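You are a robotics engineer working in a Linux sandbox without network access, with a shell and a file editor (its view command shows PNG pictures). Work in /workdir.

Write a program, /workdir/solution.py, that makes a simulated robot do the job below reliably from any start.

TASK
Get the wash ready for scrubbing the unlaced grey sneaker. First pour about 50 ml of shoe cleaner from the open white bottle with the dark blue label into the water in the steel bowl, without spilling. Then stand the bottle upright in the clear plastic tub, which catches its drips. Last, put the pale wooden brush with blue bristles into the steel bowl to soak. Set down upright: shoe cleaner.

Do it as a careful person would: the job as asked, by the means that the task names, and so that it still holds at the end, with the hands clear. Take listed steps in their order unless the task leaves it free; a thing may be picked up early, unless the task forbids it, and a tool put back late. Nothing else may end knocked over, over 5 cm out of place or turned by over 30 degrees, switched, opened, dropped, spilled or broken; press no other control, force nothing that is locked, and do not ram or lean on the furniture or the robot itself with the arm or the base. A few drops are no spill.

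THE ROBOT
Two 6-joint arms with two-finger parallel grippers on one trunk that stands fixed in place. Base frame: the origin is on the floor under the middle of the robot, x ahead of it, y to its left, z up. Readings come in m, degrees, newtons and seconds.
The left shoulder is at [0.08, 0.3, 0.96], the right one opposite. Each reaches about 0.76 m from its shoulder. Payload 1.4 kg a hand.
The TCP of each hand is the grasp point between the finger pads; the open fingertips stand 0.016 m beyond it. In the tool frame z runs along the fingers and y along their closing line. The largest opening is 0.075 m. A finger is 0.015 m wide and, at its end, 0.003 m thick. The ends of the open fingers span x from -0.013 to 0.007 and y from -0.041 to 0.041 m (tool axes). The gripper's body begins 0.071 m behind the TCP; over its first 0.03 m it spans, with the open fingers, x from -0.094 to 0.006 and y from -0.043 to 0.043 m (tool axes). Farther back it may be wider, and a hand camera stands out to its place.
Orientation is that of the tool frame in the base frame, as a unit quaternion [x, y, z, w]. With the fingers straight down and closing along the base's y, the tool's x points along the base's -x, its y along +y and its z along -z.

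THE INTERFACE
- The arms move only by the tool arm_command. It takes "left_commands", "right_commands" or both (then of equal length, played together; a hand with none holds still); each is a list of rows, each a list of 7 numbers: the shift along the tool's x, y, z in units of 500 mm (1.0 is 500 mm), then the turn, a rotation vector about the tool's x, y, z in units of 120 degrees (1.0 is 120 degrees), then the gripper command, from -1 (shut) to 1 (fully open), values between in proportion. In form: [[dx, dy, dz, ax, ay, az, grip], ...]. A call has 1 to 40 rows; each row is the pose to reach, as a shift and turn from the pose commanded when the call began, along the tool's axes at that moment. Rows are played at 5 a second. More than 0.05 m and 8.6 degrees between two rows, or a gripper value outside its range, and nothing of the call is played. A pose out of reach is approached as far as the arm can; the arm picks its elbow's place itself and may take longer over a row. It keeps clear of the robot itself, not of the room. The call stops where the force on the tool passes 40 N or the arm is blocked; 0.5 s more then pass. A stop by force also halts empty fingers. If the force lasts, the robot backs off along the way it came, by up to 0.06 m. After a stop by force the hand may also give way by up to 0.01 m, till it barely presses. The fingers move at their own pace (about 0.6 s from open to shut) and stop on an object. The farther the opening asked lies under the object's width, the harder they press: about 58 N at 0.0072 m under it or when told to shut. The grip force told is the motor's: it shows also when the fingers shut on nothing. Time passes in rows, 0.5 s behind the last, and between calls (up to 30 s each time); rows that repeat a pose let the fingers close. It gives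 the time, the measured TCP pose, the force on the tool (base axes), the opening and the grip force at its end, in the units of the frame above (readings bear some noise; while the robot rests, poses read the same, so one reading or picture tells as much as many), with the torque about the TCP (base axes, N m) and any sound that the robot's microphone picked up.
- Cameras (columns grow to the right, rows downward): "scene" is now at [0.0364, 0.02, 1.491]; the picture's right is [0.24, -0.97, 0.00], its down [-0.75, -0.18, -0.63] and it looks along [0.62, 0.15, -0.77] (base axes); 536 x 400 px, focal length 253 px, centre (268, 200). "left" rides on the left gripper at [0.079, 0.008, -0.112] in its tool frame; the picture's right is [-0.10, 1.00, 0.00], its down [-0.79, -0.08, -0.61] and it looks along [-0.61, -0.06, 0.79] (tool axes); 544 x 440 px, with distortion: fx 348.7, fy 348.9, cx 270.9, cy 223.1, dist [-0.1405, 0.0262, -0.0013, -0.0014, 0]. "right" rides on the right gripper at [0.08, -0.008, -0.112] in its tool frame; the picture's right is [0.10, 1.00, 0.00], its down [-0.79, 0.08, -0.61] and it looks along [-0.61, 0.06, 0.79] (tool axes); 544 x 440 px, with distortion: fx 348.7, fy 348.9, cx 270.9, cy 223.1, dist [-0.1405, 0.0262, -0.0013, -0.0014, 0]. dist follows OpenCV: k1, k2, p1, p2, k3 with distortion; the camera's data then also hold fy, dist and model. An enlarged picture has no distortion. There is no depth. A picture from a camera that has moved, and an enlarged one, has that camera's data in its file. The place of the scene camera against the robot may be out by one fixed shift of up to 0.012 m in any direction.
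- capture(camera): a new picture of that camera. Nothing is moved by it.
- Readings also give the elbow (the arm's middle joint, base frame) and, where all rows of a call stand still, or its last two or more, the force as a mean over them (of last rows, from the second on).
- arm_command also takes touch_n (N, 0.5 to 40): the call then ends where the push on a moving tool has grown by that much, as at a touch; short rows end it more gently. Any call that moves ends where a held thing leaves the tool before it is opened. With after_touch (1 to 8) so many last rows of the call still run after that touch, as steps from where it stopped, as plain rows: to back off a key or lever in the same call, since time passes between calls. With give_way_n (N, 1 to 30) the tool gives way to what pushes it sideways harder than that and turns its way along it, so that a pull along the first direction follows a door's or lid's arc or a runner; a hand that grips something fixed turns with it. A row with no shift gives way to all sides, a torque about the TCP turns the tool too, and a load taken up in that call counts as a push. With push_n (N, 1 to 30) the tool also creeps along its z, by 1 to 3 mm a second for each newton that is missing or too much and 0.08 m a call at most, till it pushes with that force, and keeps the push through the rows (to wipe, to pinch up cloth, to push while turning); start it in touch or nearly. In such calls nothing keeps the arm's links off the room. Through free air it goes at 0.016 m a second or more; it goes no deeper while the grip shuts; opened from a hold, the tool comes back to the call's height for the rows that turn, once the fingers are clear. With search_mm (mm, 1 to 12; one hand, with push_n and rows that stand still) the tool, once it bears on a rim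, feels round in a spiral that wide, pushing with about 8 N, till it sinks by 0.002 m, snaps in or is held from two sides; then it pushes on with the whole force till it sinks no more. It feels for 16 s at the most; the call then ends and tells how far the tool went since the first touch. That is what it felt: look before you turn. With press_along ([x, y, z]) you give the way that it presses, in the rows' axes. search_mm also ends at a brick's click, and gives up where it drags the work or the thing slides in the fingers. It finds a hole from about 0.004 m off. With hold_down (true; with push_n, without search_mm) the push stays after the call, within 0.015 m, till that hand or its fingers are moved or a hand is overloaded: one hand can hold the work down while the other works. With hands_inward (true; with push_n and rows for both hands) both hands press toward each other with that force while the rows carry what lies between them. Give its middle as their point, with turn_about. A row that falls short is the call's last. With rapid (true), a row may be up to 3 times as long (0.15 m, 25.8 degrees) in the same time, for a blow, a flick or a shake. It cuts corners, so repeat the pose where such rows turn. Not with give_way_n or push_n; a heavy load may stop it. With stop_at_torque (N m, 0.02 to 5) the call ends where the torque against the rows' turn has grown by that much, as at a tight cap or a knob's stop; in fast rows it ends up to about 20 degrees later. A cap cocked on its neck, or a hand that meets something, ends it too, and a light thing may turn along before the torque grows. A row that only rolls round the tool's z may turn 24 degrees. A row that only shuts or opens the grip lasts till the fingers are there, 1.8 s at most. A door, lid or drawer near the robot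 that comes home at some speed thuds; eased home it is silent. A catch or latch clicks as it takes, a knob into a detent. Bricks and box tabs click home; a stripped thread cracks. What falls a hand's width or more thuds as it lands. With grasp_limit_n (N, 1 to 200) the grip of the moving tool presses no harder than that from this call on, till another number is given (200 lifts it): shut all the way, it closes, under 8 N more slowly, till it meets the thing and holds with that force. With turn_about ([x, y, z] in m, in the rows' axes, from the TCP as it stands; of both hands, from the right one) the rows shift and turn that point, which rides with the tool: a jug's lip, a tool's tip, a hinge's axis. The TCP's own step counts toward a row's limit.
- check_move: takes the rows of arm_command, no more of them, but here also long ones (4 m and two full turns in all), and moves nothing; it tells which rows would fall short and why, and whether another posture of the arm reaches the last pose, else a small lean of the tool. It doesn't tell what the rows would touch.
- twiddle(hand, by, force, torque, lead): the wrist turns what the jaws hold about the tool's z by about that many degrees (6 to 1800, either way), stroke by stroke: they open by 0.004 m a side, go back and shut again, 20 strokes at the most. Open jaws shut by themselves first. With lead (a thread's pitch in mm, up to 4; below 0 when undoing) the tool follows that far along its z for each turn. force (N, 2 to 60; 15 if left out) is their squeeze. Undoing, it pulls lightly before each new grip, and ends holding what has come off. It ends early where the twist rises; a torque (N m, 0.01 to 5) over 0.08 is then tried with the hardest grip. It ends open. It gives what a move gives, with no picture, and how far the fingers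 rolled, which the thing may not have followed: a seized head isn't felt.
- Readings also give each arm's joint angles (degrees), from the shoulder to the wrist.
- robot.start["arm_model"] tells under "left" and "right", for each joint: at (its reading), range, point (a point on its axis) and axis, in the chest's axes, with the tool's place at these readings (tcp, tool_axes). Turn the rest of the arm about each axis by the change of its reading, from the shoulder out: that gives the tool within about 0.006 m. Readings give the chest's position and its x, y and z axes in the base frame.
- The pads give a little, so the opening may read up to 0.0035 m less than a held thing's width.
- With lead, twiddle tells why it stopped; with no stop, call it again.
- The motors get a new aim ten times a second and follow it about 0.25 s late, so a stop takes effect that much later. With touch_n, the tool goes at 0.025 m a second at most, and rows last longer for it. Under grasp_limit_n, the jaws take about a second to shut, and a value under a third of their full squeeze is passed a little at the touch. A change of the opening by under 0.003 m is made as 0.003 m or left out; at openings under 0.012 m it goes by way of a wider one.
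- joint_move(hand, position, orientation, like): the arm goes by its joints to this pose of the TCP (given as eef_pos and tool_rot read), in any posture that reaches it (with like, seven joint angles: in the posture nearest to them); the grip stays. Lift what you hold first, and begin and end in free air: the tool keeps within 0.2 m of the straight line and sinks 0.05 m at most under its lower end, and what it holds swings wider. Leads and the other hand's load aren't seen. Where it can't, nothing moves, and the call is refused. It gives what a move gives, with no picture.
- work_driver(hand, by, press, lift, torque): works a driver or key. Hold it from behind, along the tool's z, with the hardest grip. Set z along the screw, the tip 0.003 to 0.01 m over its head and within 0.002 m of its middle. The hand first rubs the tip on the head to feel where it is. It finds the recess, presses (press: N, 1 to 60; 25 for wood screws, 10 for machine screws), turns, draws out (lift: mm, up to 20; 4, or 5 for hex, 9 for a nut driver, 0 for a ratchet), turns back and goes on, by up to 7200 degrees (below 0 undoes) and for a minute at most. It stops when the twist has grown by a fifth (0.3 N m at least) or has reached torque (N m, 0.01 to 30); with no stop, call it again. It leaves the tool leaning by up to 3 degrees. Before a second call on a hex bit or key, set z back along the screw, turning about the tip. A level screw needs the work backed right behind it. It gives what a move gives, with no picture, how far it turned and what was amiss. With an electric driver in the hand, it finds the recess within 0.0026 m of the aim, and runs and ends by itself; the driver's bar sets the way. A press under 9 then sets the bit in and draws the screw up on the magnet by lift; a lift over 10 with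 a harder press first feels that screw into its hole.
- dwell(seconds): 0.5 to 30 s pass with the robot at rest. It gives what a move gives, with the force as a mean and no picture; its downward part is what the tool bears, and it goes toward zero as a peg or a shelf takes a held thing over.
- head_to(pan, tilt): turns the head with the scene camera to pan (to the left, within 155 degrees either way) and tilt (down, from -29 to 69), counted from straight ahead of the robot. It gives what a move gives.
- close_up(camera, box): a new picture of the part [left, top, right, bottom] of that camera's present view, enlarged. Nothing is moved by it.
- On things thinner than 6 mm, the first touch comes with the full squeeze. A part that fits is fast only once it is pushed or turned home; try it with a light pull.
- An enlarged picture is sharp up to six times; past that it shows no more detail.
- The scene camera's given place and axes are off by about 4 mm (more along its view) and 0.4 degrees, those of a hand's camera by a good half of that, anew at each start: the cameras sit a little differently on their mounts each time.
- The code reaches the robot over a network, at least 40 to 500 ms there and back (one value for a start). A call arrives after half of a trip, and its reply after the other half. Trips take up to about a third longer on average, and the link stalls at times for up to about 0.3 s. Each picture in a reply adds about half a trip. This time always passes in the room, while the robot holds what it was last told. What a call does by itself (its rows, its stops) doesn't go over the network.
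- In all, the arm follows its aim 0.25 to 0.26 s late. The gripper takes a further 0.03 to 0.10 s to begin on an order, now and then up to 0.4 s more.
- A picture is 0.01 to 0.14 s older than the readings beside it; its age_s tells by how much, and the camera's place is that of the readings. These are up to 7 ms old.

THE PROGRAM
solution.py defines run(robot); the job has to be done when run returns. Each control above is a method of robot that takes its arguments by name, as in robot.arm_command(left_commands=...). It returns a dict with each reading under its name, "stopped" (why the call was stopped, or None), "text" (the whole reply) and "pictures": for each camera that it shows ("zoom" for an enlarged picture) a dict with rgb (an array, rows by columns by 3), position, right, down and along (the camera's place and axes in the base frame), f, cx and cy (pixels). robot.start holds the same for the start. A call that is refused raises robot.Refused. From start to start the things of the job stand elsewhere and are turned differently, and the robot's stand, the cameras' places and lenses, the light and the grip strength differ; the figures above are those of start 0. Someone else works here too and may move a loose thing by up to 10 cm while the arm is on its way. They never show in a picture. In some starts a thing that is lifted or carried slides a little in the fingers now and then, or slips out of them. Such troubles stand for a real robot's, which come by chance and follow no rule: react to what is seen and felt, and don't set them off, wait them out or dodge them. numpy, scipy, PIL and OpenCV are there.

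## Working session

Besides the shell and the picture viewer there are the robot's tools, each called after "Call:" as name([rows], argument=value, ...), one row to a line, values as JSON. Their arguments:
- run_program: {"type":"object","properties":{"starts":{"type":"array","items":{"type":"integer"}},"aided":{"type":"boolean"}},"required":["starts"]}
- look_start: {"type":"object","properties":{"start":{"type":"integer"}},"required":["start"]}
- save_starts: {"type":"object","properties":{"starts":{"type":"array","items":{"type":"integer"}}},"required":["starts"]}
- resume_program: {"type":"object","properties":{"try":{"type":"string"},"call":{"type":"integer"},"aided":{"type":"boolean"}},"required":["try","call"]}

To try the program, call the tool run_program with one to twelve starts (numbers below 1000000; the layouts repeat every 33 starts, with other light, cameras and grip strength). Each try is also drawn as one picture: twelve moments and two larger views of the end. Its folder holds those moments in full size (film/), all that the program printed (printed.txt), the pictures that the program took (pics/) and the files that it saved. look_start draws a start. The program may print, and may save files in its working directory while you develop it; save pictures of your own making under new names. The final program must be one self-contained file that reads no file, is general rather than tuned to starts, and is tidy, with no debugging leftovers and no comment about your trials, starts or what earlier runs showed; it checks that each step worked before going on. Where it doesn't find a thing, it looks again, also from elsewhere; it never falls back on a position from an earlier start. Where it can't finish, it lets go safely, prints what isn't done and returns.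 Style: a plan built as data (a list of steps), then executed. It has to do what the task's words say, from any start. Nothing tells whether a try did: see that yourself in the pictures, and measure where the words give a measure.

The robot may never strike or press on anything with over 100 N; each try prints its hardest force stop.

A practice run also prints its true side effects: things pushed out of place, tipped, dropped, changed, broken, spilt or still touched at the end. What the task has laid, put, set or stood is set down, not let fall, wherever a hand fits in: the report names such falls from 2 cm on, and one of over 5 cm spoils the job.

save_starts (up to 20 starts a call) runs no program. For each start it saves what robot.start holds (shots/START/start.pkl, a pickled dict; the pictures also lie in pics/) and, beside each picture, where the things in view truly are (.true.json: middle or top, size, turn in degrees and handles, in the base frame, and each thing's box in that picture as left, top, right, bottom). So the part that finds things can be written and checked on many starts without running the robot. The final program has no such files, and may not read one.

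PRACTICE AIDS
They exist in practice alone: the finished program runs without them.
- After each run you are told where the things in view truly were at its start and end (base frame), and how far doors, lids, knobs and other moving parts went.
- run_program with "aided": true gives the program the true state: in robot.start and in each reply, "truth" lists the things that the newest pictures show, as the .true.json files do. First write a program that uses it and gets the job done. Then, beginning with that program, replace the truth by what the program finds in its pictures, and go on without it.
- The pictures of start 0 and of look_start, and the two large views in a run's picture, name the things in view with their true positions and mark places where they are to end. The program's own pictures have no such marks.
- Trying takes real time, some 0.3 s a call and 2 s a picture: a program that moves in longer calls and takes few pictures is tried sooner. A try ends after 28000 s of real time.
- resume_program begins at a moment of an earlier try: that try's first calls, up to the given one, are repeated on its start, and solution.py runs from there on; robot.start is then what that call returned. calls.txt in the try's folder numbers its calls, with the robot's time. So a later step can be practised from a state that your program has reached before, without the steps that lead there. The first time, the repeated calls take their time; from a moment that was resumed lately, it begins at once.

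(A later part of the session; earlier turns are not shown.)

View /workdir/pics/a.png

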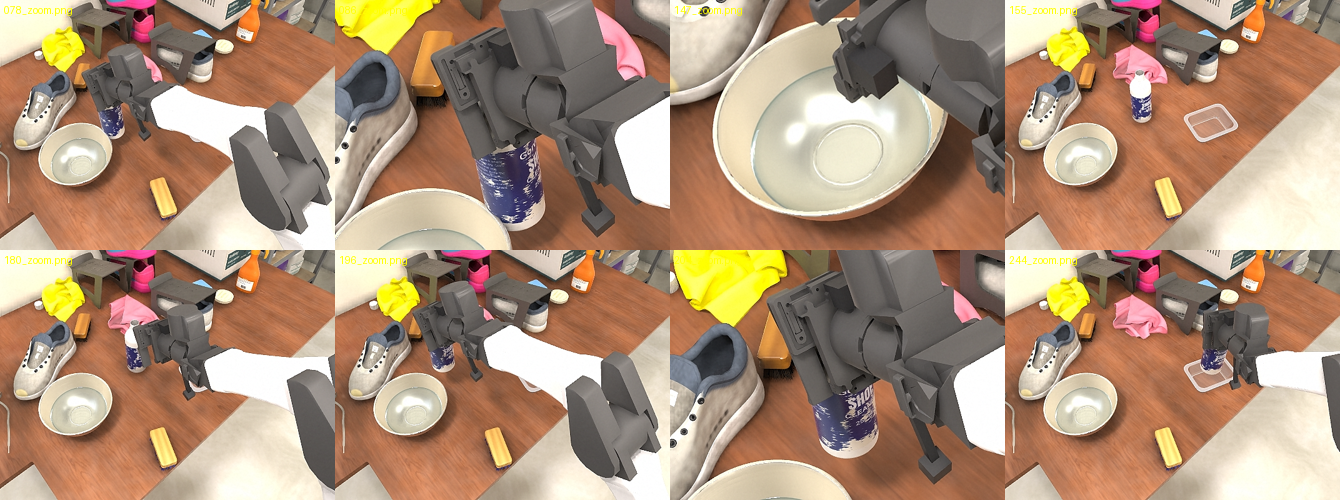

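```bash
cd /workdir && ls && wc -l src/*.py && cat build.sh && cat src/a_*.py
```

```text
__pycache__
build.sh
dev
kin.py
mont.py
pics
runs
shots
solution.py
src
src_019
src_025
src_029
start0
   88 src/a_geom.py
  415 src/b_vision.py
  296 src/c_arm.py
  162 src/d_eyes.py
  243 src/e_plan.py
  376 src/f_job.py
 1580 total
#!/bin/sh
cd /workdir; cat src/[a-y]_*.py "$@" > solution.py; python3 -m py_compile solution.py
"""Pour shoe cleaner into the bowl, stand the bottle in the tub, and put the brush in to soak."""
from collections import namedtuple
from copy import copy
from itertools import product

import cv2
import numpy as np
from scipy.spatial.transform import Rotation

UP = np.array([0.0, 0.0, 1.0])


class Trouble(Exception):
    """A step could not be carried out."""


# ---------------------------------------------------------------- geometry

def turn(vector):
    """Rotation matrix of a rotation vector (radians)."""
    return cv2.Rodrigues(np.asarray(vector, float))[0]


def turn_between(start, end):
    """Rotation vector, in base axes, that takes one orientation to another."""
    return Rotation.from_matrix(end @ start.T).as_rotvec()


def yawed(degrees):
    return turn(np.radians(degrees) * UP)


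def unit(vector):
    return vector / np.maximum(np.linalg.norm(vector, axis=-1, keepdims=True), 1e-12)


def heading(degrees):
    """Level unit vector(s) at an azimuth."""
    angle = np.radians(degrees)
    return np.stack([np.cos(angle), np.sin(angle), 0.0 * angle], -1)


def azimuth(vector):
    return np.degrees(np.arctan2(vector[1], vector[0]))


def at_height(point, z):
    return np.array([point[0], point[1], z])


def apart(one, other):
    """Level distance between two points."""
    return float(np.hypot(one[0] - other[0], one[1] - other[1]))


def tool_axes(towards, pitch, lean=0.0):
    """Fingers pointing to an azimuth and pitched down, then leant about that azimuth."""
    across = heading(towards + 90.0)
    along = heading(towards) * np.cos(np.radians(pitch)) - UP * np.sin(np.radians(pitch))
    return turn(np.radians(lean) * heading(towards)) @ np.c_[np.cross(across, along), across, along]


def eased(count):
    """Fractions of a way, starting and ending gently."""
    return (1.0 - np.cos(np.pi * np.arange(1, count + 1) / count)) / 2.0


def solid(out, above):
    """Distance from a prism, given the distances beyond its side and its top; below 0 inside."""
    return np.hypot(np.maximum(out, 0.0), np.maximum(above, 0.0)) + np.minimum(np.maximum(out, above), 0.0)


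def box_distance(points, yaw, length, width):
    """Level distance of points from a rectangle about the origin; below 0 inside."""
    along, across = (np.abs(points[..., :2] @ heading(yaw + angle)[:2]) for angle in (0.0, 90.0))
    return solid(along - length / 2, across - width / 2)


def placed_balls(balls, origin, rot):
    """Balls (x, y, z, radius) taken from their own frame to the one it is placed in."""
    return np.c_[balls[:, :3] @ rot.T + origin, balls[:, 3]]


def in_sight(eye, points, balls):
    """Which points no ball hides from the eye."""
    rays, centres = points - eye, balls[:, :3] - eye
    nearest = np.clip(rays @ centres.T / (rays ** 2).sum(1)[:, None], 0.0, 1.0)
    return (np.linalg.norm(nearest[..., None] * rays[:, None] - centres, axis=-1) > balls[:, 3]).all(1)
```

```bash
cd /workdir && cat src/b_*.py
```

```text
# ---------------------------------------------------------------- pictures

TABLE = 0.75
PALE, BLUE, LIGHT = np.eye(3)
WOOD = np.array([-0.37, -0.22])    # the table's paleness and blueness, counted from those of grey things

Fit = namedtuple("Fit", "x doubt seen fits")    # parameters, their covariance, and which points are in view and agree


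def ramp(values, low, high):
    return np.clip((values - low) / (high - low), 0.0, 1.0)


def wood_shades(shades):
    """The table's shades under any colour cast: those of the commonest colour that has greys at the right remove."""
    pixels, bins = shades[::3, ::3].reshape(-1, 3), np.arange(-2.0, 2.0, 0.02)
    counts = cv2.GaussianBlur(np.histogram2d(pixels[:, 0], pixels[:, 1], [bins, bins])[0], (0, 0), 2.5)
    greys = np.roll(counts, np.round(WOOD / 0.02).astype(int), (0, 1))
    colour = bins[list(np.unravel_index(np.argmax(counts * (greys + 0.01 * counts.max())), counts.shape))]
    return np.median(pixels[(np.abs(pixels[:, :2] - colour) < 0.18).all(1)], 0)


class Picture:
    """A picture as three shades against the table's wood: paleness (not red), blueness and light.

    shift and rot correct the camera's given place.
    """

    def __init__(self, data, shift, rot=np.eye(3)):
        self.eye = rot @ data["position"] + shift
        self.axes = unit(np.array([data["right"], data["down"], data["along"]])) @ rot.T
        self.focal = np.array([data["f"], data.get("fy", data["f"])])
        self.centre = np.array([data["cx"], data["cy"]])
        self.dist = data.get("dist", [0.0] * 5)
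        smooth = cv2.GaussianBlur(np.asarray(data["rgb"], np.float32), (0, 0), 0.8)
        red, green, blue = cv2.split(np.log(smooth + 8.0))
        self.shades = cv2.merge([green - red, blue - green, green])
        self.shades -= wood_shades(self.shades)

    def project(self, points):
        x, y, z = np.moveaxis((points - self.eye) @ self.axes.T, -1, 0)
        x, y = np.clip([x, y] / np.maximum(z, 1e-3), -3.0, 3.0)
        k1, k2, p1, p2, _ = self.dist
        r = x * x + y * y
        grown = 1.0 + r * (k1 + r * k2)
        bent = [x * grown + 2 * p1 * x * y + p2 * (r + 2 * x * x), y * grown + p1 * (r + 2 * y * y) + 2 * p2 * x * y]
        return np.stack(bent, -1) * self.focal + self.centre

    def shows(self, pixels):
        return ((pixels > 2) & (pixels < np.array(self.shades.shape[1::-1]) - 3)).all(-1)

    def sample(self, pixels):
        return cv2.remap(self.shades, np.float32(pixels), None, cv2.INTER_LINEAR, borderMode=cv2.BORDER_REPLICATE)

    def normals(self, edges):
        """Pixels of edge points, and the normals there toward the richer side."""
        pixels = self.project(edges)
        along = unit(pixels[:, 1] - pixels[:, 0])
        return pixels[:, 0], np.c_[along[:, 1], -along[:, 0]]


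def curve(points, mix, kept=slice(None)):
    """Edge points along a line that has more of a mix of shades on its left.

    Each row holds a point, a point just farther along the line, and the mix.
    """
    further = points + 1e-4 * unit(np.gradient(points, axis=0))
    return np.stack([points, further, np.broadcast_to(mix, points.shape)], 1)[kept]


def arc(radius, height, middle, half, count):
    return radius * heading(np.linspace(middle - half, middle + half, count)) + height * UP


def rounded_box(length, width, corner, height):
    """Anticlockwise outline of a rectangle with round corners, in even steps."""
    corners = [heading(np.linspace(0, 90, 8) + 90 * i) * corner
               + [x * (length / 2 - corner), y * (width / 2 - corner), height]
               for i, (x, y) in enumerate([(1, 1), (-1, 1), (-1, -1), (1, -1)])]
    line = np.vstack(corners + [corners[0][:1]])
    run = np.r_[0.0, np.cumsum(np.linalg.norm(np.diff(line, axis=0), axis=1))]
    return np.stack([np.interp(np.linspace(0, run[-1], 70, endpoint=False), run, axis) for axis in line.T], 1)


def silhouette(eye, upper, lower, mix):
    """Edge points round the body between two level rims, which has more of a mix than what is behind it."""
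    facing = (np.cross(np.gradient(upper, axis=0), upper - lower) * (eye - upper)).sum(1) > 0.0
    parts = [curve(upper, mix, ~facing) if eye[2] > upper[0, 2] else curve(upper, -mix, facing),
             curve(lower, mix, facing) if eye[2] > lower[0, 2] else curve(lower, -mix, ~facing)]
    for i in np.flatnonzero(facing != np.roll(facing, 1)):
        parts.append(curve(np.linspace(upper[i], lower[i], 7), mix if facing[i] else -mix, slice(1, -1)))
    return np.vstack(parts)


def contrast(differences, mixes):
    """How much shades rise in the way of their mixes; for a mix of zero, how much they change at all."""
    change = np.linalg.norm(differences * [0.5, 0.5, 0.3], axis=-1)
    return np.where(mixes.any(-1), (differences * mixes).sum(-1), change)


def best_shift(picture, pixels, normals, mixes, reach):
    """The shift of a whole outline, in pixels, that puts most of it on edges."""
    seen = picture.shows(pixels)
    if not seen.any():
        return np.zeros(2)
    pixels, normals, mixes = pixels[seen], normals[seen], mixes[seen]
    steps = np.arange(-reach, reach + 1.0, 2.0)
    shifts = np.stack(np.meshgrid(steps, steps), -1).reshape(-1, 1, 2)
    richer, poorer = (picture.sample(pixels + shifts + aside * normals) for aside in (3, -3))
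    rise = contrast(richer - poorer, mixes)
    score = np.clip(rise / 0.25, -0.3, 1.0).mean(1) - 0.05 * (shifts[:, 0] ** 2).sum(1) / reach ** 2
    return shifts[np.argmax(score), 0]


def nearest_edges(picture, pixels, normals, mixes, reach):
    """For each point, how far along its normal the strongest edge lies, and whether there is one."""
    steps = np.arange(-reach - 1.0, reach + 1.01, 0.5)
    profile = picture.sample(pixels[:, None] + steps[:, None] * normals[:, None])
    rise, steps = contrast(profile[:, 4:] - profile[:, :-4], mixes[:, None]), steps[2:-2]
    best = np.argmax(rise[:, 1:-1] * (1.0 - 0.4 * (steps[1:-1] / reach) ** 2), 1) + 1
    before, peak, after = (rise[np.arange(len(best)), best + k] for k in (-1, 0, 1))
    offsets = steps[best] + 0.25 * np.clip((before - after) / np.minimum(before - 2 * peak + after, -1e-9), -1, 1)
    return offsets, (peak > 0.025) & (peak >= np.maximum(before, after))


def descend(picture, placed, mixes, state, search, reaches):
    """Move parameters of unit prior to where the model's edges lie on the nearest ones in the picture."""
    for reach in [None] * bool(search) + list(reaches):
        pixels, normals = picture.normals(placed(state))
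        seen = picture.shows(pixels)
        if reach is None:
            offsets, found = normals @ best_shift(picture, pixels, normals, mixes, search), True
            scales = [10.0 * search]
        else:
            offsets, found = nearest_edges(picture, pixels, normals, mixes, reach)
            scales = np.geomspace(reach, max(1.0, reach / 5.0), 6)
        slopes = np.stack([((picture.project(placed(state + nudge)[:, 0]) - pixels) * normals).sum(1) / 0.01
                           for nudge in 0.01 * np.eye(len(state))], 1)
        change = np.zeros(len(state))
        for scale in scales:
            weights = (seen & found) / (1.0 + ((offsets - slopes @ change) / scale) ** 2) ** 2 / 6.0
            information = slopes.T @ (weights[:, None] * slopes) + np.eye(len(state))
            change = np.linalg.solve(information, slopes.T @ (weights * offsets) - state)
        state = state + change
    return Fit(state, np.linalg.inv(information), seen, seen & found & (np.abs(offsets - slopes @ change) < 1.5))


def fit_edges(picture, placed, mixes, doubt, search=0, reaches=(8, 5, 3), restarts=0):
    """Find the parameters that lay a model's edges on those of the picture.

    placed(x) gives the edge points for parameters x, whose prior is 0 with covariance doubt.
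    With search, the outline is first shifted as a whole by up to so many pixels.
    With restarts, so many draws from the prior are tried as well.
    """
    root = np.linalg.cholesky(doubt)
    starts = np.vstack([np.zeros(len(root)), np.random.default_rng(0).normal(size=(restarts, len(root)))])
    fits = [descend(picture, lambda state: placed(root @ state), mixes, start, search, reaches) for start in starts]
    best = max(fits, key=lambda fit: fit.fits.sum() - fit.x @ fit.x)
    return best._replace(x=root @ best.x, doubt=root @ best.doubt @ root.T)


# ---------------------------------------------------------------- the things

Place = namedtuple("Place", "foot yaw share")    # share: how much of the outline in view agrees
CELL = 0.003
GRID = np.array([[(x, y, TABLE) for y in np.arange(-0.52, 0.45, CELL)] for x in np.arange(0.2, 1.0, CELL)])
PATCH = np.stack(np.meshgrid(*[np.arange(-40, 41) * CELL] * 2, indexing="ij"), -1)


def from_above(picture, height):
    """The three shades over the table's grid, for what lies at this height above it."""
    pixels = picture.project(GRID + height * UP)
    return cv2.split(picture.sample(pixels) * np.float32(picture.shows(pixels))[..., None])


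def mean_over(values, region):
    """Mean of a map over a region of PATCH round each cell."""
    return cv2.filter2D(np.float32(values), -1, np.float32(region / region.sum()))


class Thing:
    """Something of known shape on the table. foot is the middle of its underside."""

    name, height, span, yaws = "", 0.0, 0.0, [0.0]
    balls = np.zeros((0, 4))
    crisp = 1.0    # the share of its outline that is not ragged

    def __init__(self):
        self.foot, self.yaw = None, 0.0
        self.measured = False    # in a close-up, since a hand last had it
        self.failed_grasps = []

    def outline(self, eye):
        """Edges in the thing's own frame, as seen from a point of that frame."""
        raise NotImplementedError

    def likeness(self, picture):
        """For each of yaws, how much each cell of the grid looks like the thing."""
        raise NotImplementedError

    def distance(self, points):
        """Distance of points from the thing's surface."""
        raise NotImplementedError

    def edges(self, eye, foot, rot, screens):
        """Edge points about the foot in base axes that no screen hides, their mixes, and their share of all."""
        edges = self.outline(rot.T @ (eye - foot))
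        shown = in_sight(eye, edges[:, 0] @ rot.T + foot, screens)
        return edges[shown, :2] @ rot.T, edges[shown, 2], shown.mean()

    def candidates(self, picture):
        """The likeliest feet and yaws; for a thing that had a place, only those near it."""
        scores = np.array(self.likeness(picture))
        if self.foot is not None:
            scores[:, np.linalg.norm(GRID - self.foot, axis=-1) > 0.13] = -1.0
        for _ in range(3):
            yaw, *cell = np.unravel_index(np.argmax(scores), scores.shape)
            foot = GRID[tuple(cell)]
            yield foot, self.yaws[yaw]
            scores[:, np.linalg.norm(GRID - foot, axis=-1) < 0.04] = -1.0

    def fit(self, picture, foot, yaw, screens, search=40, height_doubt=0.003, restarts=0):
        """A place refined on a picture; None unless enough of the outline is seen and agrees."""
        doubt = np.diag([0.02, 0.02, height_doubt, 0.15 if len(self.yaws) > 1 else 1e-6]) ** 2
        for stage in ((search, (12, 8, 5), restarts), (0, (5, 3, 3))):
            edges, mixes, shown = self.edges(picture.eye, foot, yawed(yaw), screens)
            if shown < 0.25:
                return None
            x, _, seen, fits = fit_edges(picture, lambda x: edges @ turn(x[3] * UP).T + foot + x[:3],
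                                         mixes, doubt, *stage)
            foot, yaw = foot + x[:3], yaw + np.degrees(x[3])
        share = fits.sum() / max(seen.sum(), 1)
        return Place(foot, yaw, share) if share > 0.55 * self.crisp and shown * fits.mean() > 0.22 else None

    def identify(self, picture, foot, yaw, screens):
        """The thing's place if it is what a close-up shows about here, else None."""
        return self.fit(picture, foot, yaw, screens, restarts=5)


class Bottle(Thing):
    name, height, span = "shoe cleaner bottle", 0.188, 0.24
    radius, neck_radius, label = 0.0313, 0.0124, (0.017, 0.1167)
    profile = np.array([[0.008, 0.0313], [0.134, 0.0313], [0.140, 0.030], [0.150, 0.0243], [0.160, 0.0174]])
    balls = np.array([[0.0, 0.0, height, 0.031] for height in np.linspace(0.03, 0.128, 6)] + [[0.0, 0.0, 0.174, 0.016]]
                     + [[*(0.024 * heading(angle) + 0.007 * UP), 0.008] for angle in range(0, 360, 45)])
    weight, centre = 2.5, 0.07 * UP

    def outline(self, eye):
        towards, distance = azimuth(eye), np.hypot(*eye[:2])
        high = eye[2] > self.height    # only then is it the table that the flanks stand against
        white, navy = high * (0.7 * PALE + 0.3 * LIGHT), high * 0.5 * (PALE + BLUE)
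        heights = np.r_[np.linspace(0.02, 0.11, 22), np.linspace(0.12, 0.156, 10)]
        radii = np.interp(heights, *self.profile.T)
        grazing = (radii - np.gradient(radii, heights) * (heights - eye[2])) / distance
        flank = np.degrees(np.arccos(np.clip(grazing, -0.8, 0.8)))
        mix = np.where(heights[:, None] < self.label[1], navy, white)
        parts = [curve(arc(self.radius, self.label[1], towards, 62, 24), 0.5 * (LIGHT - BLUE)),
                 curve(arc(self.radius, self.label[0], towards, 62, 14), 0.5 * (BLUE - LIGHT)),
                 curve(arc(self.radius - 0.001, 0.004, towards, 62, 18), white),
                 curve(arc(self.neck_radius, self.height, towards + 180 * high, 70, 8), white)]
        for side in (1, -1):
            body = radii[:, None] * heading(towards + side * flank) + heights[:, None] * UP
            neck = self.neck_radius * heading(towards + side * 88.0) + np.linspace(0.174, 0.185, 4)[:, None] * UP
            parts += [curve(body, side * mix, np.abs(grazing) < 0.8), curve(neck, side * white)]
        return np.vstack(parts)

    def likeness(self, picture):
        reach = np.linalg.norm(PATCH, axis=-1)
        pale, blue, _ = np.moveaxis([from_above(picture, height) for height in (0.02, 0.04, 0.06)], 1, 0)
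        navy = (ramp(blue, 0.4, 0.65) * ramp(pale, 0.15, 0.3)).mean(0)
        pale, _, light = np.moveaxis([from_above(picture, height) for height in (0.11, 0.13)], 1, 0)
        white = (ramp(pale, 0.15, 0.3) * ramp(light, 0.1, 0.5)).mean(0)
        return [mean_over(navy, reach < 0.028) * mean_over(white, reach < 0.022)]

    def distance(self, points):
        out, up = np.linalg.norm((points - self.foot)[:, :2], axis=1), points[:, 2] - self.foot[2]
        return np.minimum(solid(out - self.radius, up - 0.148), solid(out - 0.016, up - self.height))


class Bowl(Thing):
    name, height, span, radius = "steel bowl", 0.085, 0.24, 0.0954
    level = 0.04    # of the water
    wall = np.array([[0.04, 0.002], [0.051, 0.009], [0.062, 0.02], [0.075, 0.04], [0.084, 0.057], [0.094, 0.085]])

    def outline(self, eye):
        return curve(arc(self.radius, self.height, 0.0, 178.0, 90), PALE)

    def likeness(self, picture):
        reach = np.linalg.norm(PATCH, axis=-1)
        pale, _, light = from_above(picture, self.height)
        grey = ramp(pale, 0.15, 0.3) * ramp(light, -0.2, 0.1)
        return [mean_over(grey, np.abs(reach - 0.075) < 0.016) - mean_over(grey, np.abs(reach - 0.106) < 0.008)]

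    def radius_at(self, height):
        return np.interp(height, self.wall[:, 1], self.wall[:, 0])

    def distance(self, points):
        out, up = np.linalg.norm((points - self.foot)[:, :2], axis=1), points[:, 2] - self.foot[2]
        heights = np.linspace(self.wall[0, 1], self.height, 30)
        return np.hypot(out[:, None] - self.radius_at(heights), up[:, None] - heights).min(1) - 0.002

    def water(self, picture, foot, screens):
        """Millilitres of water, from where its edge meets the far wall; None if that is not seen."""
        rim = curve(arc(1.0, 0.0, azimuth(foot - picture.eye), 105.0, 150), PALE + BLUE)

        def edge(x):
            return rim[:, :2] * self.radius_at(self.level + x[0]) + foot + (self.level + x[0]) * UP

        rim = rim[in_sight(picture.eye, edge([0.0])[:, 0], screens)]
        if len(rim) < 30:
            return None
        x, _, _, fits = fit_edges(picture, edge, rim[:, 2], np.array([[0.01 ** 2]]), 0, (20, 12, 8, 5, 3, 3))
        if fits.mean() < 0.4:
            return None
        self.level += x[0]
        return 1e6 * np.pi * np.mean(self.radius_at(np.linspace(0.0, self.level, 200)) ** 2) * self.level


class Tub(Thing):
    name, height, span, yaws = "plastic tub", 0.041, 0.2, np.arange(0.0, 180.0, 10.0)
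    length, width, flange = 0.142, 0.112, 0.0114
    balls = np.array([*product(np.linspace(-0.05, 0.05, 5), np.linspace(-0.036, 0.036, 4), [0.026], [0.022])])

    def outline(self, eye):
        mix = 0.7 * PALE + 0.3 * LIGHT
        inner = rounded_box(self.length - 2 * self.flange, self.width - 2 * self.flange, 0.0163, self.height)
        return np.vstack([curve(rounded_box(self.length, self.width, 0.022, self.height), mix), curve(inner, -mix)])

    def likeness(self, picture):
        pale = ramp(from_above(picture, self.height)[0], 0.0, 0.3)
        scores = []
        for yaw in self.yaws:
            out = box_distance(PATCH, yaw, self.length - 0.04, self.width - 0.04) - 0.02
            flange, outside, inside = (mean_over(pale, np.abs(out - at) < 0.005) for at in (-0.005, 0.009, -0.02))
            scores.append(flange - np.maximum(outside, inside))
        return scores

    def distance(self, points):
        return solid(box_distance(points - self.foot, self.yaw, self.length, self.width),
                     points[:, 2] - self.foot[2] - self.height)


class Brush(Thing):
    name, height, span, yaws = "brush", 0.044, 0.34, np.arange(0.0, 180.0, 10.0)
    length, width = 0.098, 0.041
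    balls = np.array([[x, 0.0, 0.022, 0.022] for x in (-0.028, 0.0, 0.028)]
                     + [[x, y, z, 0.007] for x, y, z in product((-0.042, 0.042), (-0.0135, 0.0135), (0.007, 0.037))])
    weight, centre = 0.5, 0.03 * UP
    roll = 0.0    # degrees about its length, from standing on its bristles

    # about its middle: the upper and lower rims of its two parts, and balls that fill them
    block = rounded_box(length, width, 0.0075, 0.0212), rounded_box(length, width, 0.0075, 0.0055)
    tuft = rounded_box(0.086, 0.034, 0.008, 0.005), rounded_box(0.09, 0.038, 0.008, -0.0195)
    block_balls = np.array([*product(np.linspace(-0.038, 0.038, 9), (-0.011, 0.0, 0.011), [0.013], [0.0085])])
    tuft_balls = np.array([*product(np.linspace(-0.038, 0.038, 9), (-0.011, 0.0, 0.011), [-0.013, -0.003], [0.0085])])

    @property
    def crisp(self):
        return 0.8 if self.roll else 1.0

    def lie(self):
        """The brush's middle over its foot, and its axes."""
        return (self.width if self.roll % 180.0 else self.height) / 2 * UP, turn([np.radians(self.roll), 0.0, 0.0])

    def outline(self, eye):
        middle, rot = self.lie()
        eye = (eye - middle) @ rot
        edges = silhouette(eye, *self.block, 0.5 * (LIGHT - BLUE))
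        if self.roll:
            tuft = silhouette(eye, *self.tuft, 0.5 * BLUE)
            edges = np.vstack([edges[in_sight(eye, edges[:, 0], self.tuft_balls)],
                               tuft[in_sight(eye, tuft[:, 0], self.block_balls) & (tuft[:, 0, 2] < 0.0)]])
        edges[:, :2] = edges[:, :2] @ rot.T + middle
        return edges

    def likeness(self, picture):
        _, blue, light = np.moveaxis([from_above(picture, height) for height in (0.01, 0.036)], 1, 0)
        wood = ramp(-blue, 0.08, 0.2) * ramp(blue, -0.9, -0.6) * ramp(light, 0.15, 0.4)
        bristles = ramp(blue, 0.5, 0.8) * ramp(-light, 0.0, 0.4)
        near = np.linalg.norm(PATCH, axis=-1) < 0.06
        both = ramp(np.minimum(mean_over(wood.mean(0), near), mean_over(bristles.mean(0), near)), 0.0, 0.02)
        body = (wood + bristles).min(0)
        outs = [box_distance(PATCH, yaw, self.length, self.width) for yaw in self.yaws]
        return [(mean_over(body, out < 0.0) - mean_over(body, np.abs(out - 0.014) < 0.008)) * (0.2 + 0.8 * both)
                for out in outs]

    def colour_shares(self, picture, place):
        """How much of a line round the block shows yellowish wood, and how much of one round the tips shows blue."""
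        middle, rot = self.lie()
        lines = np.stack([self.block[0] * [0.95, 0.9, 0.7], self.tuft[1] * [1.0, 0.92, 0.75]]) @ rot.T + middle
        block, tips = picture.sample(picture.project(lines @ yawed(place.yaw).T + place.foot)) @ BLUE
        return (block < -0.08).mean(), (tips > 0.4).mean()

    def identify(self, picture, foot, yaw, screens):
        """Of the ways that the brush can lie, keep the one whose outline and colours agree best."""
        kept, best, best_score = self.roll, None, 0.0
        overhead = unit(picture.eye - foot)[2] > 0.91    # so that the block may hide the bristles
        for self.roll in (0.0, 85.0, -85.0, 180.0):
            place = self.fit(picture, foot, yaw, screens, restarts=5)
            wood, blue = self.colour_shares(picture, place) if place else (0.0, 0.0)
            score = place.share + 0.3 * (wood + blue) if wood > 0.15 and (blue > 0.03 or overhead) else 0.0
            if score > best_score:
                kept, best, best_score = self.roll, place, score
        self.roll = kept
        return best

    def floats_in(self, bowl, picture):
        """Whether the brush's wood or bristles show on the water."""
        surface = np.vstack([arc(radius, 0.06, 0.0, 178.0, 60) for radius in np.linspace(0.01, 0.06, 11)]) + bowl.foot
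        blue = picture.sample(picture.project(surface)[None])[0] @ BLUE
        return ((blue < -0.12) | (blue > 0.6)).mean() > 0.12

    distance = Tub.distance
```

```bash
cd /workdir && cat src/c_*.py src/d_*.py
```

```text
# ---------------------------------------------------------------- the arms

JOINTS = [0, 1, 3, 4, 5, 6]
SHOULDER, ELBOW, ROLL = np.eye(6)[[1, 2, 5]]
BEND = np.array([0.0, -0.5, 1.0, -0.5, 0.0, 0.0])                    # draws the hand in, keeping its height and pitch
ROLL_AXIS = np.array([-0.044, 0.0, 0.0])
MOTOR_GIVE = 1.0 / np.array([80.0, 80.0, 80.0, 10.0, 10.0, 10.0])    # rad per N m
LINK_GIVE = np.array([0.002, 0.002, 0.002, 0.008, 0.008, 0.008])     # rad per N m
FRICTION = np.radians([0.2, 0.75, 0.55, 0.6, 0.15, 0.15])            # half dead band
OFFSET_DOUBT = np.r_[np.radians([1.0, 1.5, 1.0, 1.3, 1.6, 2.2]), 0.008, 0.008, 0.004]
OFFSET_DRIFT = np.r_[np.radians([0.12, 0.15, 0.15, 0.3, 0.3, 0.3]), 0.0005, 0.0005, 0.0005]
STRAIGHTEST_ELBOW = np.radians(33.0)    # any straighter, and the hand strays from its readings
TIGHTEST_ELBOW = np.radians(152.0)      # any tighter, and the wrist nears the trunk
WIDEST = 0.075

# The hand as balls (x, y, z, radius) in tool axes; a finger's y counts from its pad.
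FINGER = np.array([[0.0, 0.002, 0.008, 0.009], [-0.006, 0.003, -0.008, 0.012], [-0.01, 0.006, -0.027, 0.016],
                   [0.0, 0.011, -0.052, 0.015], [-0.028, 0.011, -0.05, 0.015], [-0.054, 0.011, -0.058, 0.014],
                   [-0.078, 0.011, -0.064, 0.014]])
PALM = np.array([[x, y, -0.088, 0.021] for x, y in product((-0.012, -0.044, -0.076), (-0.027, 0.0, 0.027))]
                + [[-0.044, 0.0, -0.115, 0.04], [-0.044, 0.0, -0.15, 0.038]])
CAMERA = np.array([[0.02, 0.0, -0.115, 0.01], [0.038, 0.0, -0.117, 0.01], [0.056, 0.0, -0.119, 0.01],
                   [0.088, 0.0, -0.122, 0.022]])

Hold = namedtuple("Hold", "thing foot rot width")    # a thing's pose in tool axes, and the fingers' opening


class Link:
    """The robot's controls, with the newest readings kept."""

    def __init__(self, robot):
        self.robot = robot
        self.readings = robot.start

    def call(self, control, **arguments):
        try:
            reply = getattr(self.robot, control)(**arguments)
        except self.robot.Refused as refusal:
            raise Trouble(f"{control} was refused: {refusal}") from refusal
        if "time" in reply:
            self.readings = reply
        return reply


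class Arm:
    """One soft arm.

    Three sets of joint angles are told apart: those commanded, those the motors read
    (behind the command by friction and load), and those of the links (off the readings by
    flex and by offsets that the hand's camera measures). Poses given and returned are the links'.
    """

    def __init__(self, link, side):
        self.link, self.side = link, side
        start = link.robot.start
        model, chest = start["arm_model"][side], np.array(start["chest position"])
        self.home = np.radians(model["at"])[JOINTS]
        self.limits = np.radians(model["range"])[JOINTS] + np.radians([3.0, -3.0])
        self.limits[2] = STRAIGHTEST_ELBOW, TIGHTEST_ELBOW
        self.pivots = np.array(model["point"])[JOINTS] + chest
        self.axes = unit(np.array(model["axis"])[JOINTS])
        self.home_tcp = np.array(model["tcp"]) + chest
        self.home_rot = Rotation.from_matrix(np.array(model["tool_axes"]).T).as_matrix()
        self.base = at_height(self.pivots[0], 0.0)
        self.command, self.grip, self.hold = self.home.copy(), 1.0, None
        self.adrift = False    # stopped, so that the commanded pose is not known
        self.way_back = []     # poses that take the empty hand out from among the things
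        self.offsets = np.zeros(9)    # of each joint, then of the base against the scene camera
        self.offset_doubt = np.diag(OFFSET_DOUBT ** 2)
        self.lag = np.r_[0.0, FRICTION, np.zeros(6)]    # load in N, each joint's friction, each joint's bias
        self.lag_doubt = np.diag(np.r_[0.0, 0.25 * FRICTION, 0.5 * FRICTION] ** 2)

    # readings

    def read(self, name):
        return self.link.readings[f"{self.side}_{name}"]

    @property
    def motors(self):
        return np.radians(self.read("joint angles"))[JOINTS]

    @property
    def joints(self):
        return self.motors + self.offsets[:6] + LINK_GIVE * self.lag[0] * self.levers(self.motors)

    @property
    def pose(self):
        return self.chain(self.joints)[:2]

    @property
    def gripping(self):
        return self.hold is not None and self.read("width") > self.hold.width - 0.012

    # shape

    def chain(self, joints):
        """TCP, tool axes, joint points and joint axes at these angles."""
        rot, shift = np.eye(3), self.offsets[6:]
        pivots, axes = np.empty((6, 3)), np.empty((6, 3))
        for i in range(6):
            pivots[i], axes[i] = rot @ self.pivots[i] + shift, rot @ self.axes[i]
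            rot = rot @ turn(self.axes[i] * (joints[i] - self.home[i]))
            shift = pivots[i] - rot @ self.pivots[i]
        return rot @ self.home_tcp + shift, rot @ self.home_rot, pivots, axes

    def solve(self, tcp, rot, joints=None):
        """Link angles for a pose, near the given ones; None if out of reach."""
        joints, worst = self.home if joints is None else joints, np.inf
        for count in range(30):
            now, now_rot, pivots, axes = self.chain(joints)
            miss = np.r_[tcp - now, 0.3 * cv2.Rodrigues(rot @ now_rot.T)[0].ravel()]
            if np.linalg.norm(miss) < 1e-4:
                return joints
            if count > 6 and np.linalg.norm(miss) > 0.97 * worst:
                break
            worst = np.linalg.norm(miss)
            jacobian = np.vstack([np.cross(axes, now - pivots).T, 0.3 * axes.T])
            step = jacobian.T @ np.linalg.solve(jacobian @ jacobian.T + 1e-6 * np.eye(6), miss)
            joints = np.clip(joints + step * min(1.0, 0.5 / np.abs(step).max()), *self.limits.T)
        return None

    def allowed(self, joints):
        """The nearest angles within the limits."""
        return np.clip(joints + BEND * max(0.0, STRAIGHTEST_ELBOW - joints @ ELBOW), *self.limits.T)

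    def bearing(self, point):
        """Azimuth of a point from this arm's base."""
        return azimuth(point - self.base)

    def balls(self, joints, opening=WIDEST, camera=True):
        """The hand and forearm as balls in the base frame."""
        tcp, rot, pivots, _ = self.chain(joints)
        finger = FINGER + [0.0, opening / 2, 0.0, 0.0]
        hand = np.vstack([finger, finger * [1, -1, 1, 1], PALM] + [CAMERA] * camera)
        links = np.vstack([np.linspace(pivots[2], pivots[3], 6), pivots[4]])
        return np.vstack([placed_balls(hand, tcp, rot), np.c_[links, np.full(7, 0.05)]])

    def held_pose(self, joints, hold=None):
        """Foot and axes of a held thing."""
        hold, (tcp, rot) = hold or self.hold, self.chain(joints)[:2]
        return tcp + rot @ hold.foot, rot @ hold.rot

    def clearance(self, path, things, hold=None):
        """The least gap along a path between the arm, with what it holds, and the things or the table."""
        balls = np.vstack([self.balls(joints, hold.width if hold else WIDEST) for joints in path])
        gap = (balls[:, 2] - balls[:, 3]).min() - TABLE
        if hold:
            balls = np.vstack([balls] + [placed_balls(hold.thing.balls, *self.held_pose(j, hold)) for j in path])
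        return min([gap] + [(thing.distance(balls[:, :3]) - balls[:, 3]).min() for thing in things])

    def path_through(self, poses, joints=None, step=0.015):
        """Link angles along straight lines through poses, from the first of them; None if out of reach."""
        path = [self.solve(*poses[0], joints)]
        for (begin, begin_rot), (end, end_rot) in zip(poses, poses[1:]):
            spin = turn_between(begin_rot, end_rot)
            for part in eased(int(1.3 * max(np.linalg.norm(end - begin), 0.25 * np.linalg.norm(spin)) / step) + 2):
                if path[-1] is None:
                    return None
                path.append(self.solve(begin + (end - begin) * part, turn(spin * part) @ begin_rot, path[-1]))
        return None if path[-1] is None else path

    # the motors' lag

    def levers(self, joints):
        """Torque on each joint of one newton of load."""
        if self.hold is None:
            return np.zeros(6)
        tcp, rot, pivots, axes = self.chain(joints)
        centre = tcp + rot @ (self.hold.foot + self.hold.rot @ self.hold.thing.centre)
        return (np.cross(centre - pivots, -UP) * axes).sum(1)

    def expect_load(self, weight, doubt=0.0):
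        self.lag[0] = weight
        self.lag_doubt[0, :] = self.lag_doubt[:, 0] = 0.0
        self.lag_doubt[0, 0] = doubt ** 2

    def lag_terms(self, motors, ways):
        return np.c_[MOTOR_GIVE * self.levers(motors), -np.diag(ways), np.eye(6)]

    def resting(self, motors):
        """The command that bears the load at these angles and strains against nothing else."""
        return motors - self.lag_terms(motors, np.zeros(6)) @ self.lag

    def learn_lag(self, terms, seen):
        """Kalman update of the lag from the joints that have just moved."""
        moved = np.diag(terms[:, 1:7]) != 0
        terms, seen = terms[moved], seen[moved]
        self.lag_doubt[7:, 7:] += np.diag((0.15 * FRICTION) ** 2)
        # a commanded pose fixes the bend of a nearly straight arm poorly
        loose = 0.005 * BEND[moved] / np.sin(max(0.1, self.motors @ ELBOW - 0.24))
        noise = np.diag((0.12 * FRICTION[moved] + 0.001) ** 2) + np.outer(loose, loose)
        gain = self.lag_doubt @ terms.T @ np.linalg.inv(terms @ self.lag_doubt @ terms.T + noise)
        self.lag += gain @ (seen - terms @ self.lag)
        self.lag_doubt -= gain @ terms @ self.lag_doubt

    # moving

    def send(self, commands):
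        """Play commanded joint angles as rows."""
        steps, last = [], self.command
        for command in commands:
            (a, rot_a), (b, rot_b) = self.chain(last)[:2], self.chain(command)[:2]
            parts = 1 + int(max(np.linalg.norm(b - a) / 0.046, np.linalg.norm(turn_between(rot_a, rot_b)) / 0.14))
            steps += [last + (command - last) * (k + 1) / parts for k in range(parts)]
            last = command
        for chunk in np.array_split(np.array(steps), (len(steps) + 39) // 40):
            origin, frame = self.chain(self.command)[:2]
            rows = []
            for command in chunk:
                tcp, rot = self.chain(command)[:2]
                rows.append([*map(float, frame.T @ (tcp - origin) / 0.5),
                             *map(float, frame.T @ turn_between(frame, rot) / np.radians(120.0)), self.grip])
            self.adrift = True
            stopped = self.link.call("arm_command", **{f"{self.side}_commands": rows})["stopped"]
            if stopped:
                raise Trouble(f"the {self.side} arm was stopped: {stopped}")
            self.command, self.adrift = chunk[-1], False

    def follow(self, path, free=True):
        """Go through link angles, leading each motor by its expected lag.

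        The last row drops the lead for friction, so that the joints rest without strain.
        Only a move through free air teaches anything about the lag.
        """
        commands, ways, turning = [], np.zeros(6), self.motors
        for joints in path:
            motors = joints - self.offsets[:6] - LINK_GIVE * self.lag[0] * self.levers(joints)
            going = np.abs(motors - turning) > 0.001
            ways = np.where(going, np.sign(motors - turning), ways)
            turning = np.where(going, motors, turning)
            terms = self.lag_terms(motors, ways)
            commands.append(motors - terms @ self.lag)
        self.send(commands + [commands[-1]] * 2 + [self.resting(motors)])
        if np.linalg.norm(self.chain(self.motors)[0] - self.chain(motors)[0]) > 0.035:
            self.adrift = True
            raise Trouble(f"the {self.side} arm does not follow")
        if free:
            self.learn_lag(terms, self.motors - commands[-1])

    def reaching(self, *poses, step=0.015):
        """Link angles from here along straight lines through poses."""
        joints = self.allowed(self.joints)
        path = self.path_through([self.chain(joints)[:2], *poses], joints, step)
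        if path is None:
            raise Trouble(f"the {self.side} arm cannot reach there")
        return path[1:]

    def move(self, *poses, speed=0.12, free=True):
        self.follow(self.reaching(*poses, step=speed / 5.0), free)

    def settle(self, tcp, rot, within, speed=0.06):
        """Go to a pose, and correct while the hand has come to rest too far from it."""
        for _ in range(3):
            if np.linalg.norm(self.pose[0] - tcp) > within:
                self.move((tcp, rot), speed=speed)

    def travel(self, pose, things):
        """Swing the empty hand to a pose, raising the shoulder as far as the things in between need."""
        start, goal = self.joints, self.solve(*pose)
        if goal is None:
            raise Trouble(f"the {self.side} arm cannot reach there")
        parts = eased(int(np.abs(goal - start).max() / 0.075) + 4)
        paths = [[start + (goal - start) * part - SHOULDER * lift * np.sin(np.pi * part) for part in parts]
                 for lift in np.radians([0.0, 6.0, 12.0, 20.0, 30.0])]
        self.follow(max(paths, key=lambda path: min(self.clearance(path, things), 0.05)))

    def resume(self):
        """After a stop the commanded pose is unknown; an absolute move on the spot fixes it."""
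        self.command = self.allowed(self.resting(self.motors))
        tcp, rot = self.chain(self.command)[:2]
        self.link.call("joint_move", hand=self.side, position=list(map(float, tcp - self.offsets[6:])),
                       orientation=list(map(float, Rotation.from_matrix(rot).as_quat())),
                       like=self.read("joint angles"))
        self.adrift = False

    def roll(self, command, angles):
        """Roll the wrist alone, to the left, by each of some degrees from a command.

        A loaded hand that ends a call far below its aim counts as blocked, so the last row
        leaves half of the load to the joints' friction.
        """
        commands = command - np.radians(angles)[:, None] * ROLL
        commands[-1] += 0.5 * MOTOR_GIVE * self.lag[0] * self.levers(self.motors)
        self.send(commands)

    def set_opening(self, opening):
        self.grip = float(2.0 * opening / WIDEST - 1.0)
        self.send([self.command] * 5)

    def unload(self, tcp, rot):
        """Head for a pose while ceasing to bear the load, which so sinks onto what is under it."""
        motors = self.reaching((tcp, rot))[-1] - self.offsets[:6]
        self.expect_load(0.0)
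        self.send([*np.linspace(self.command, self.resting(motors), 9)[1:], self.resting(motors)])


# ---------------------------------------------------------------- seeing

WORK_AREA, WORK_SPAN = np.array([0.57, -0.02, TABLE + 0.05]), 0.74


class Eyes:
    """Keeps the places of the things, and the arms' offsets, in step with the cameras."""

    def __init__(self, link, arms, things):
        self.link, self.arms, self.things = link, arms, things
        self.view, self.raised = None, 0.0
        self.bare = np.zeros(GRID.shape[:2], bool)

    @property
    def standing(self):
        """The things that have been found and are in no hand."""
        held = [arm.hold.thing for arm in self.arms if arm.hold]
        return [thing for thing in self.things if thing.foot is not None and thing not in held]

    def screens(self, thing, looking=None):
        """Balls for all that may hide a thing."""
        margin = [0.0, 0.0, 0.0, 0.0 if looking else 0.003]
        balls = [arm.balls(arm.joints, arm.read("width"), arm is not looking) + margin for arm in self.arms]
        balls += [placed_balls(arm.hold.thing.balls, *arm.held_pose(arm.joints))
                  for arm in self.arms if arm.hold and arm.hold.thing is not thing]
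        balls += [placed_balls(other.balls, other.foot, yawed(other.yaw))
                  for other in self.standing if other is not thing]
        return np.vstack(balls)

    # the scene camera

    def face(self, pan):
        self.link.call("head_to", pan=pan, tilt=50.0)
        self.view = Picture(self.link.call("capture", camera="scene")["pictures"]["scene"], np.zeros(3))

    def zoom(self, centre, span):
        """An enlarged picture, span metres high, round a point."""
        centre, size = centre - self.raised * UP, np.array(self.view.shades.shape[1::-1], float)
        half = size / 2 * min(1.0, self.view.focal[1] * span / ((centre - self.view.eye) @ self.view.axes[2]) / size[1])
        middle = np.clip(self.view.project(centre), half, size - half)
        reply = self.link.call("close_up", camera="scene", box=list(map(float, [*(middle - half), *(middle + half)])))
        return Picture(reply["pictures"]["zoom"], self.raised * UP)

    def close_look(self, thing, foot):
        return self.zoom(foot + thing.height / 2 * UP, thing.span)

    def calibrate(self, ruler):
        """Correct the scene camera's height from how large a thing of known size looks."""
        for foot, yaw in ruler.candidates(self.zoom(WORK_AREA, WORK_SPAN)):
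            found = ruler.fit(self.close_look(ruler, foot), foot, yaw, self.screens(ruler), height_doubt=0.02)
            if found:
                self.raised += TABLE - found.foot[2]
                return

    def locate(self, thing, picture):
        """Search a picture for a thing, and measure the likely places in close-ups."""
        for foot, yaw in thing.candidates(picture):
            found = thing.identify(self.close_look(thing, foot), foot, yaw, self.screens(thing))
            if found:
                thing.foot, thing.yaw, thing.measured = at_height(found.foot, TABLE), found.yaw, True
                return True
        return False

    def survey(self, things):
        """Look whether things are still where they were, and find those that are not; returns the latter.

        A thing that should show but does not is left without a place.
        """
        wide, changed = self.zoom(WORK_AREA, WORK_SPAN), []
        pale, blue, light = from_above(wide, 0.0)
        wood = (np.abs(pale) < 0.13) & (np.abs(blue) < 0.15) & (np.abs(light) < 0.6)
        self.bare |= wood & wide.shows(wide.project(GRID))
        for thing in things:
            foot, yaw, screens = thing.foot, thing.yaw, self.screens(thing)
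            found = foot is not None and thing.measured and thing.fit(wide, foot, yaw, screens, search=16)
            if found and apart(found.foot, foot) < 0.007 and abs(found.yaw - yaw) < 6.0:
                continue
            shown = 0.0 if foot is None else thing.edges(wide.eye, foot, yawed(yaw), screens)[2]
            if not self.locate(thing, wide) and shown > (0.7 if thing.measured else 0.5):
                thing.foot = None
            if foot is None or thing.foot is None or apart(thing.foot, foot) > 0.012:
                changed.append(thing)
        return changed

    def water(self, bowl):
        """Millilitres in the bowl, or None if they cannot be read where the bowl should be."""
        picture, screens = self.zoom(bowl.foot + 0.06 * UP, 0.21), self.screens(bowl)
        found = bowl.fit(picture, bowl.foot, 0.0, screens, height_doubt=0.02)
        return bowl.water(picture, found.foot, screens) if found and apart(found.foot, bowl.foot) < 0.015 else None

    def watch(self, arm):
        """Correct the arm's offsets from where the thing in its hand is seen, if it is."""
        joints, thing = arm.joints, arm.hold.thing
        foot, rot = arm.held_pose(joints)
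        picture = self.close_look(thing, foot)
        edges, mixes, shown = thing.edges(picture.eye, foot, rot, self.screens(thing))

        def placed(x):
            new_foot, new_rot = arm.held_pose(joints + x[:6])
            return edges @ rot @ new_rot.T + new_foot + x[6:]

        if shown > 0.3:
            doubt = arm.offset_doubt + np.diag((0.3 * OFFSET_DOUBT) ** 2)
            fit = fit_edges(picture, placed, mixes, doubt, 30, (12, 8, 5, 3, 3))
            if fit.fits.mean() > 0.5:
                arm.offsets, arm.offset_doubt = arm.offsets + fit.x, fit.doubt

    # the hands' cameras

    def through_hand(self, arm):
        tcp, rot = arm.pose
        rot = rot @ Rotation.from_quat(arm.read("tool_rot")).as_matrix().T
        data = self.link.call("capture", camera=arm.side)["pictures"][arm.side]
        return Picture(data, tcp - rot @ arm.read("eef_pos"), rot)

    def sight(self, arm, target):
        """Correct the arm's offsets and the target's place from its camera; False if the target is not there."""
        picture, things, joints, (seen_from, seen_rot) = self.through_hand(arm), self.standing, arm.joints, arm.pose
        parts = [thing.edges(picture.eye, thing.foot, yawed(thing.yaw), self.screens(thing, arm)) for thing in things]
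        edges, mixes = np.vstack([part[0] for part in parts]), np.vstack([part[1] for part in parts])
        owner = np.repeat(np.arange(len(things)), [len(part[0]) for part in parts])
        points, swing = edges + np.array([thing.foot for thing in things])[owner, None], np.cross(UP, edges)
        own = owner == things.index(target)

        def placed(x):
            tcp, rot = arm.chain(joints + x[:6])[:2]
            slack = x[9:].reshape(-1, 4)[owner, None]
            return (points + slack[..., :3] + slack[..., 3:] * swing - tcp - x[6:9]) @ rot @ seen_rot.T + seen_from

        for drift in (OFFSET_DRIFT, 0.6 * OFFSET_DOUBT):
            doubt = np.diag(np.r_[drift, [0.002, 0.002, 0.001, 0.015] * len(things)] ** 2)
            doubt[:9, :9] += arm.offset_doubt
            x, known, seen, fits = fit_edges(picture, placed, mixes, doubt, 60, (16, 12, 8, 5, 3, 3), restarts=7)
            plausible = x @ np.linalg.solve(doubt, x) < 35.0
            if plausible and fits[own].sum() >= max(20, 0.4 * target.crisp * seen[own].sum()):
                break
        else:
            return False
        arm.offsets, arm.offset_doubt = arm.offsets + x[:9], known[:9, :9]
        slack = x[9:].reshape(-1, 4)[things.index(target)]
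        target.foot, target.yaw = target.foot + slack[:3], target.yaw + np.degrees(slack[3])
        return True

    def sight_held(self, arm):
        """Measure how a held thing lies between the pads: as it did, or else slid and pivoted."""
        picture, hold, (tcp, rot) = self.through_hand(arm), arm.hold, arm.pose
        foot, held_rot = arm.held_pose(arm.joints)
        edges, mixes, _ = hold.thing.edges(picture.eye, foot, held_rot, self.screens(hold.thing, arm))
        points = (edges + foot - tcp) @ rot

        def placed(x):
            return (points @ turn(x[3:]).T + x[:3]) @ rot.T + tcp

        still = fit_edges(picture, placed, mixes, np.diag([0.002, 0.001, 0.002, 0.01, 0.012, 0.01]) ** 2,
                          10, (8, 5, 3, 3))
        slid = fit_edges(picture, placed, mixes, np.diag([0.008, 0.002, 0.005, 0.02, 0.1, 0.02]) ** 2,
                         60, (16, 12, 8, 5, 3, 3), restarts=7)
        x, _, seen, fits = slid if slid.fits.sum() > 1.3 * still.fits.sum() else still
        if fits.sum() > max(15, 0.4 * seen.sum()):
            arm.hold = hold._replace(foot=turn(x[3:]) @ hold.foot + x[:3], rot=turn(x[3:]) @ hold.rot)
```

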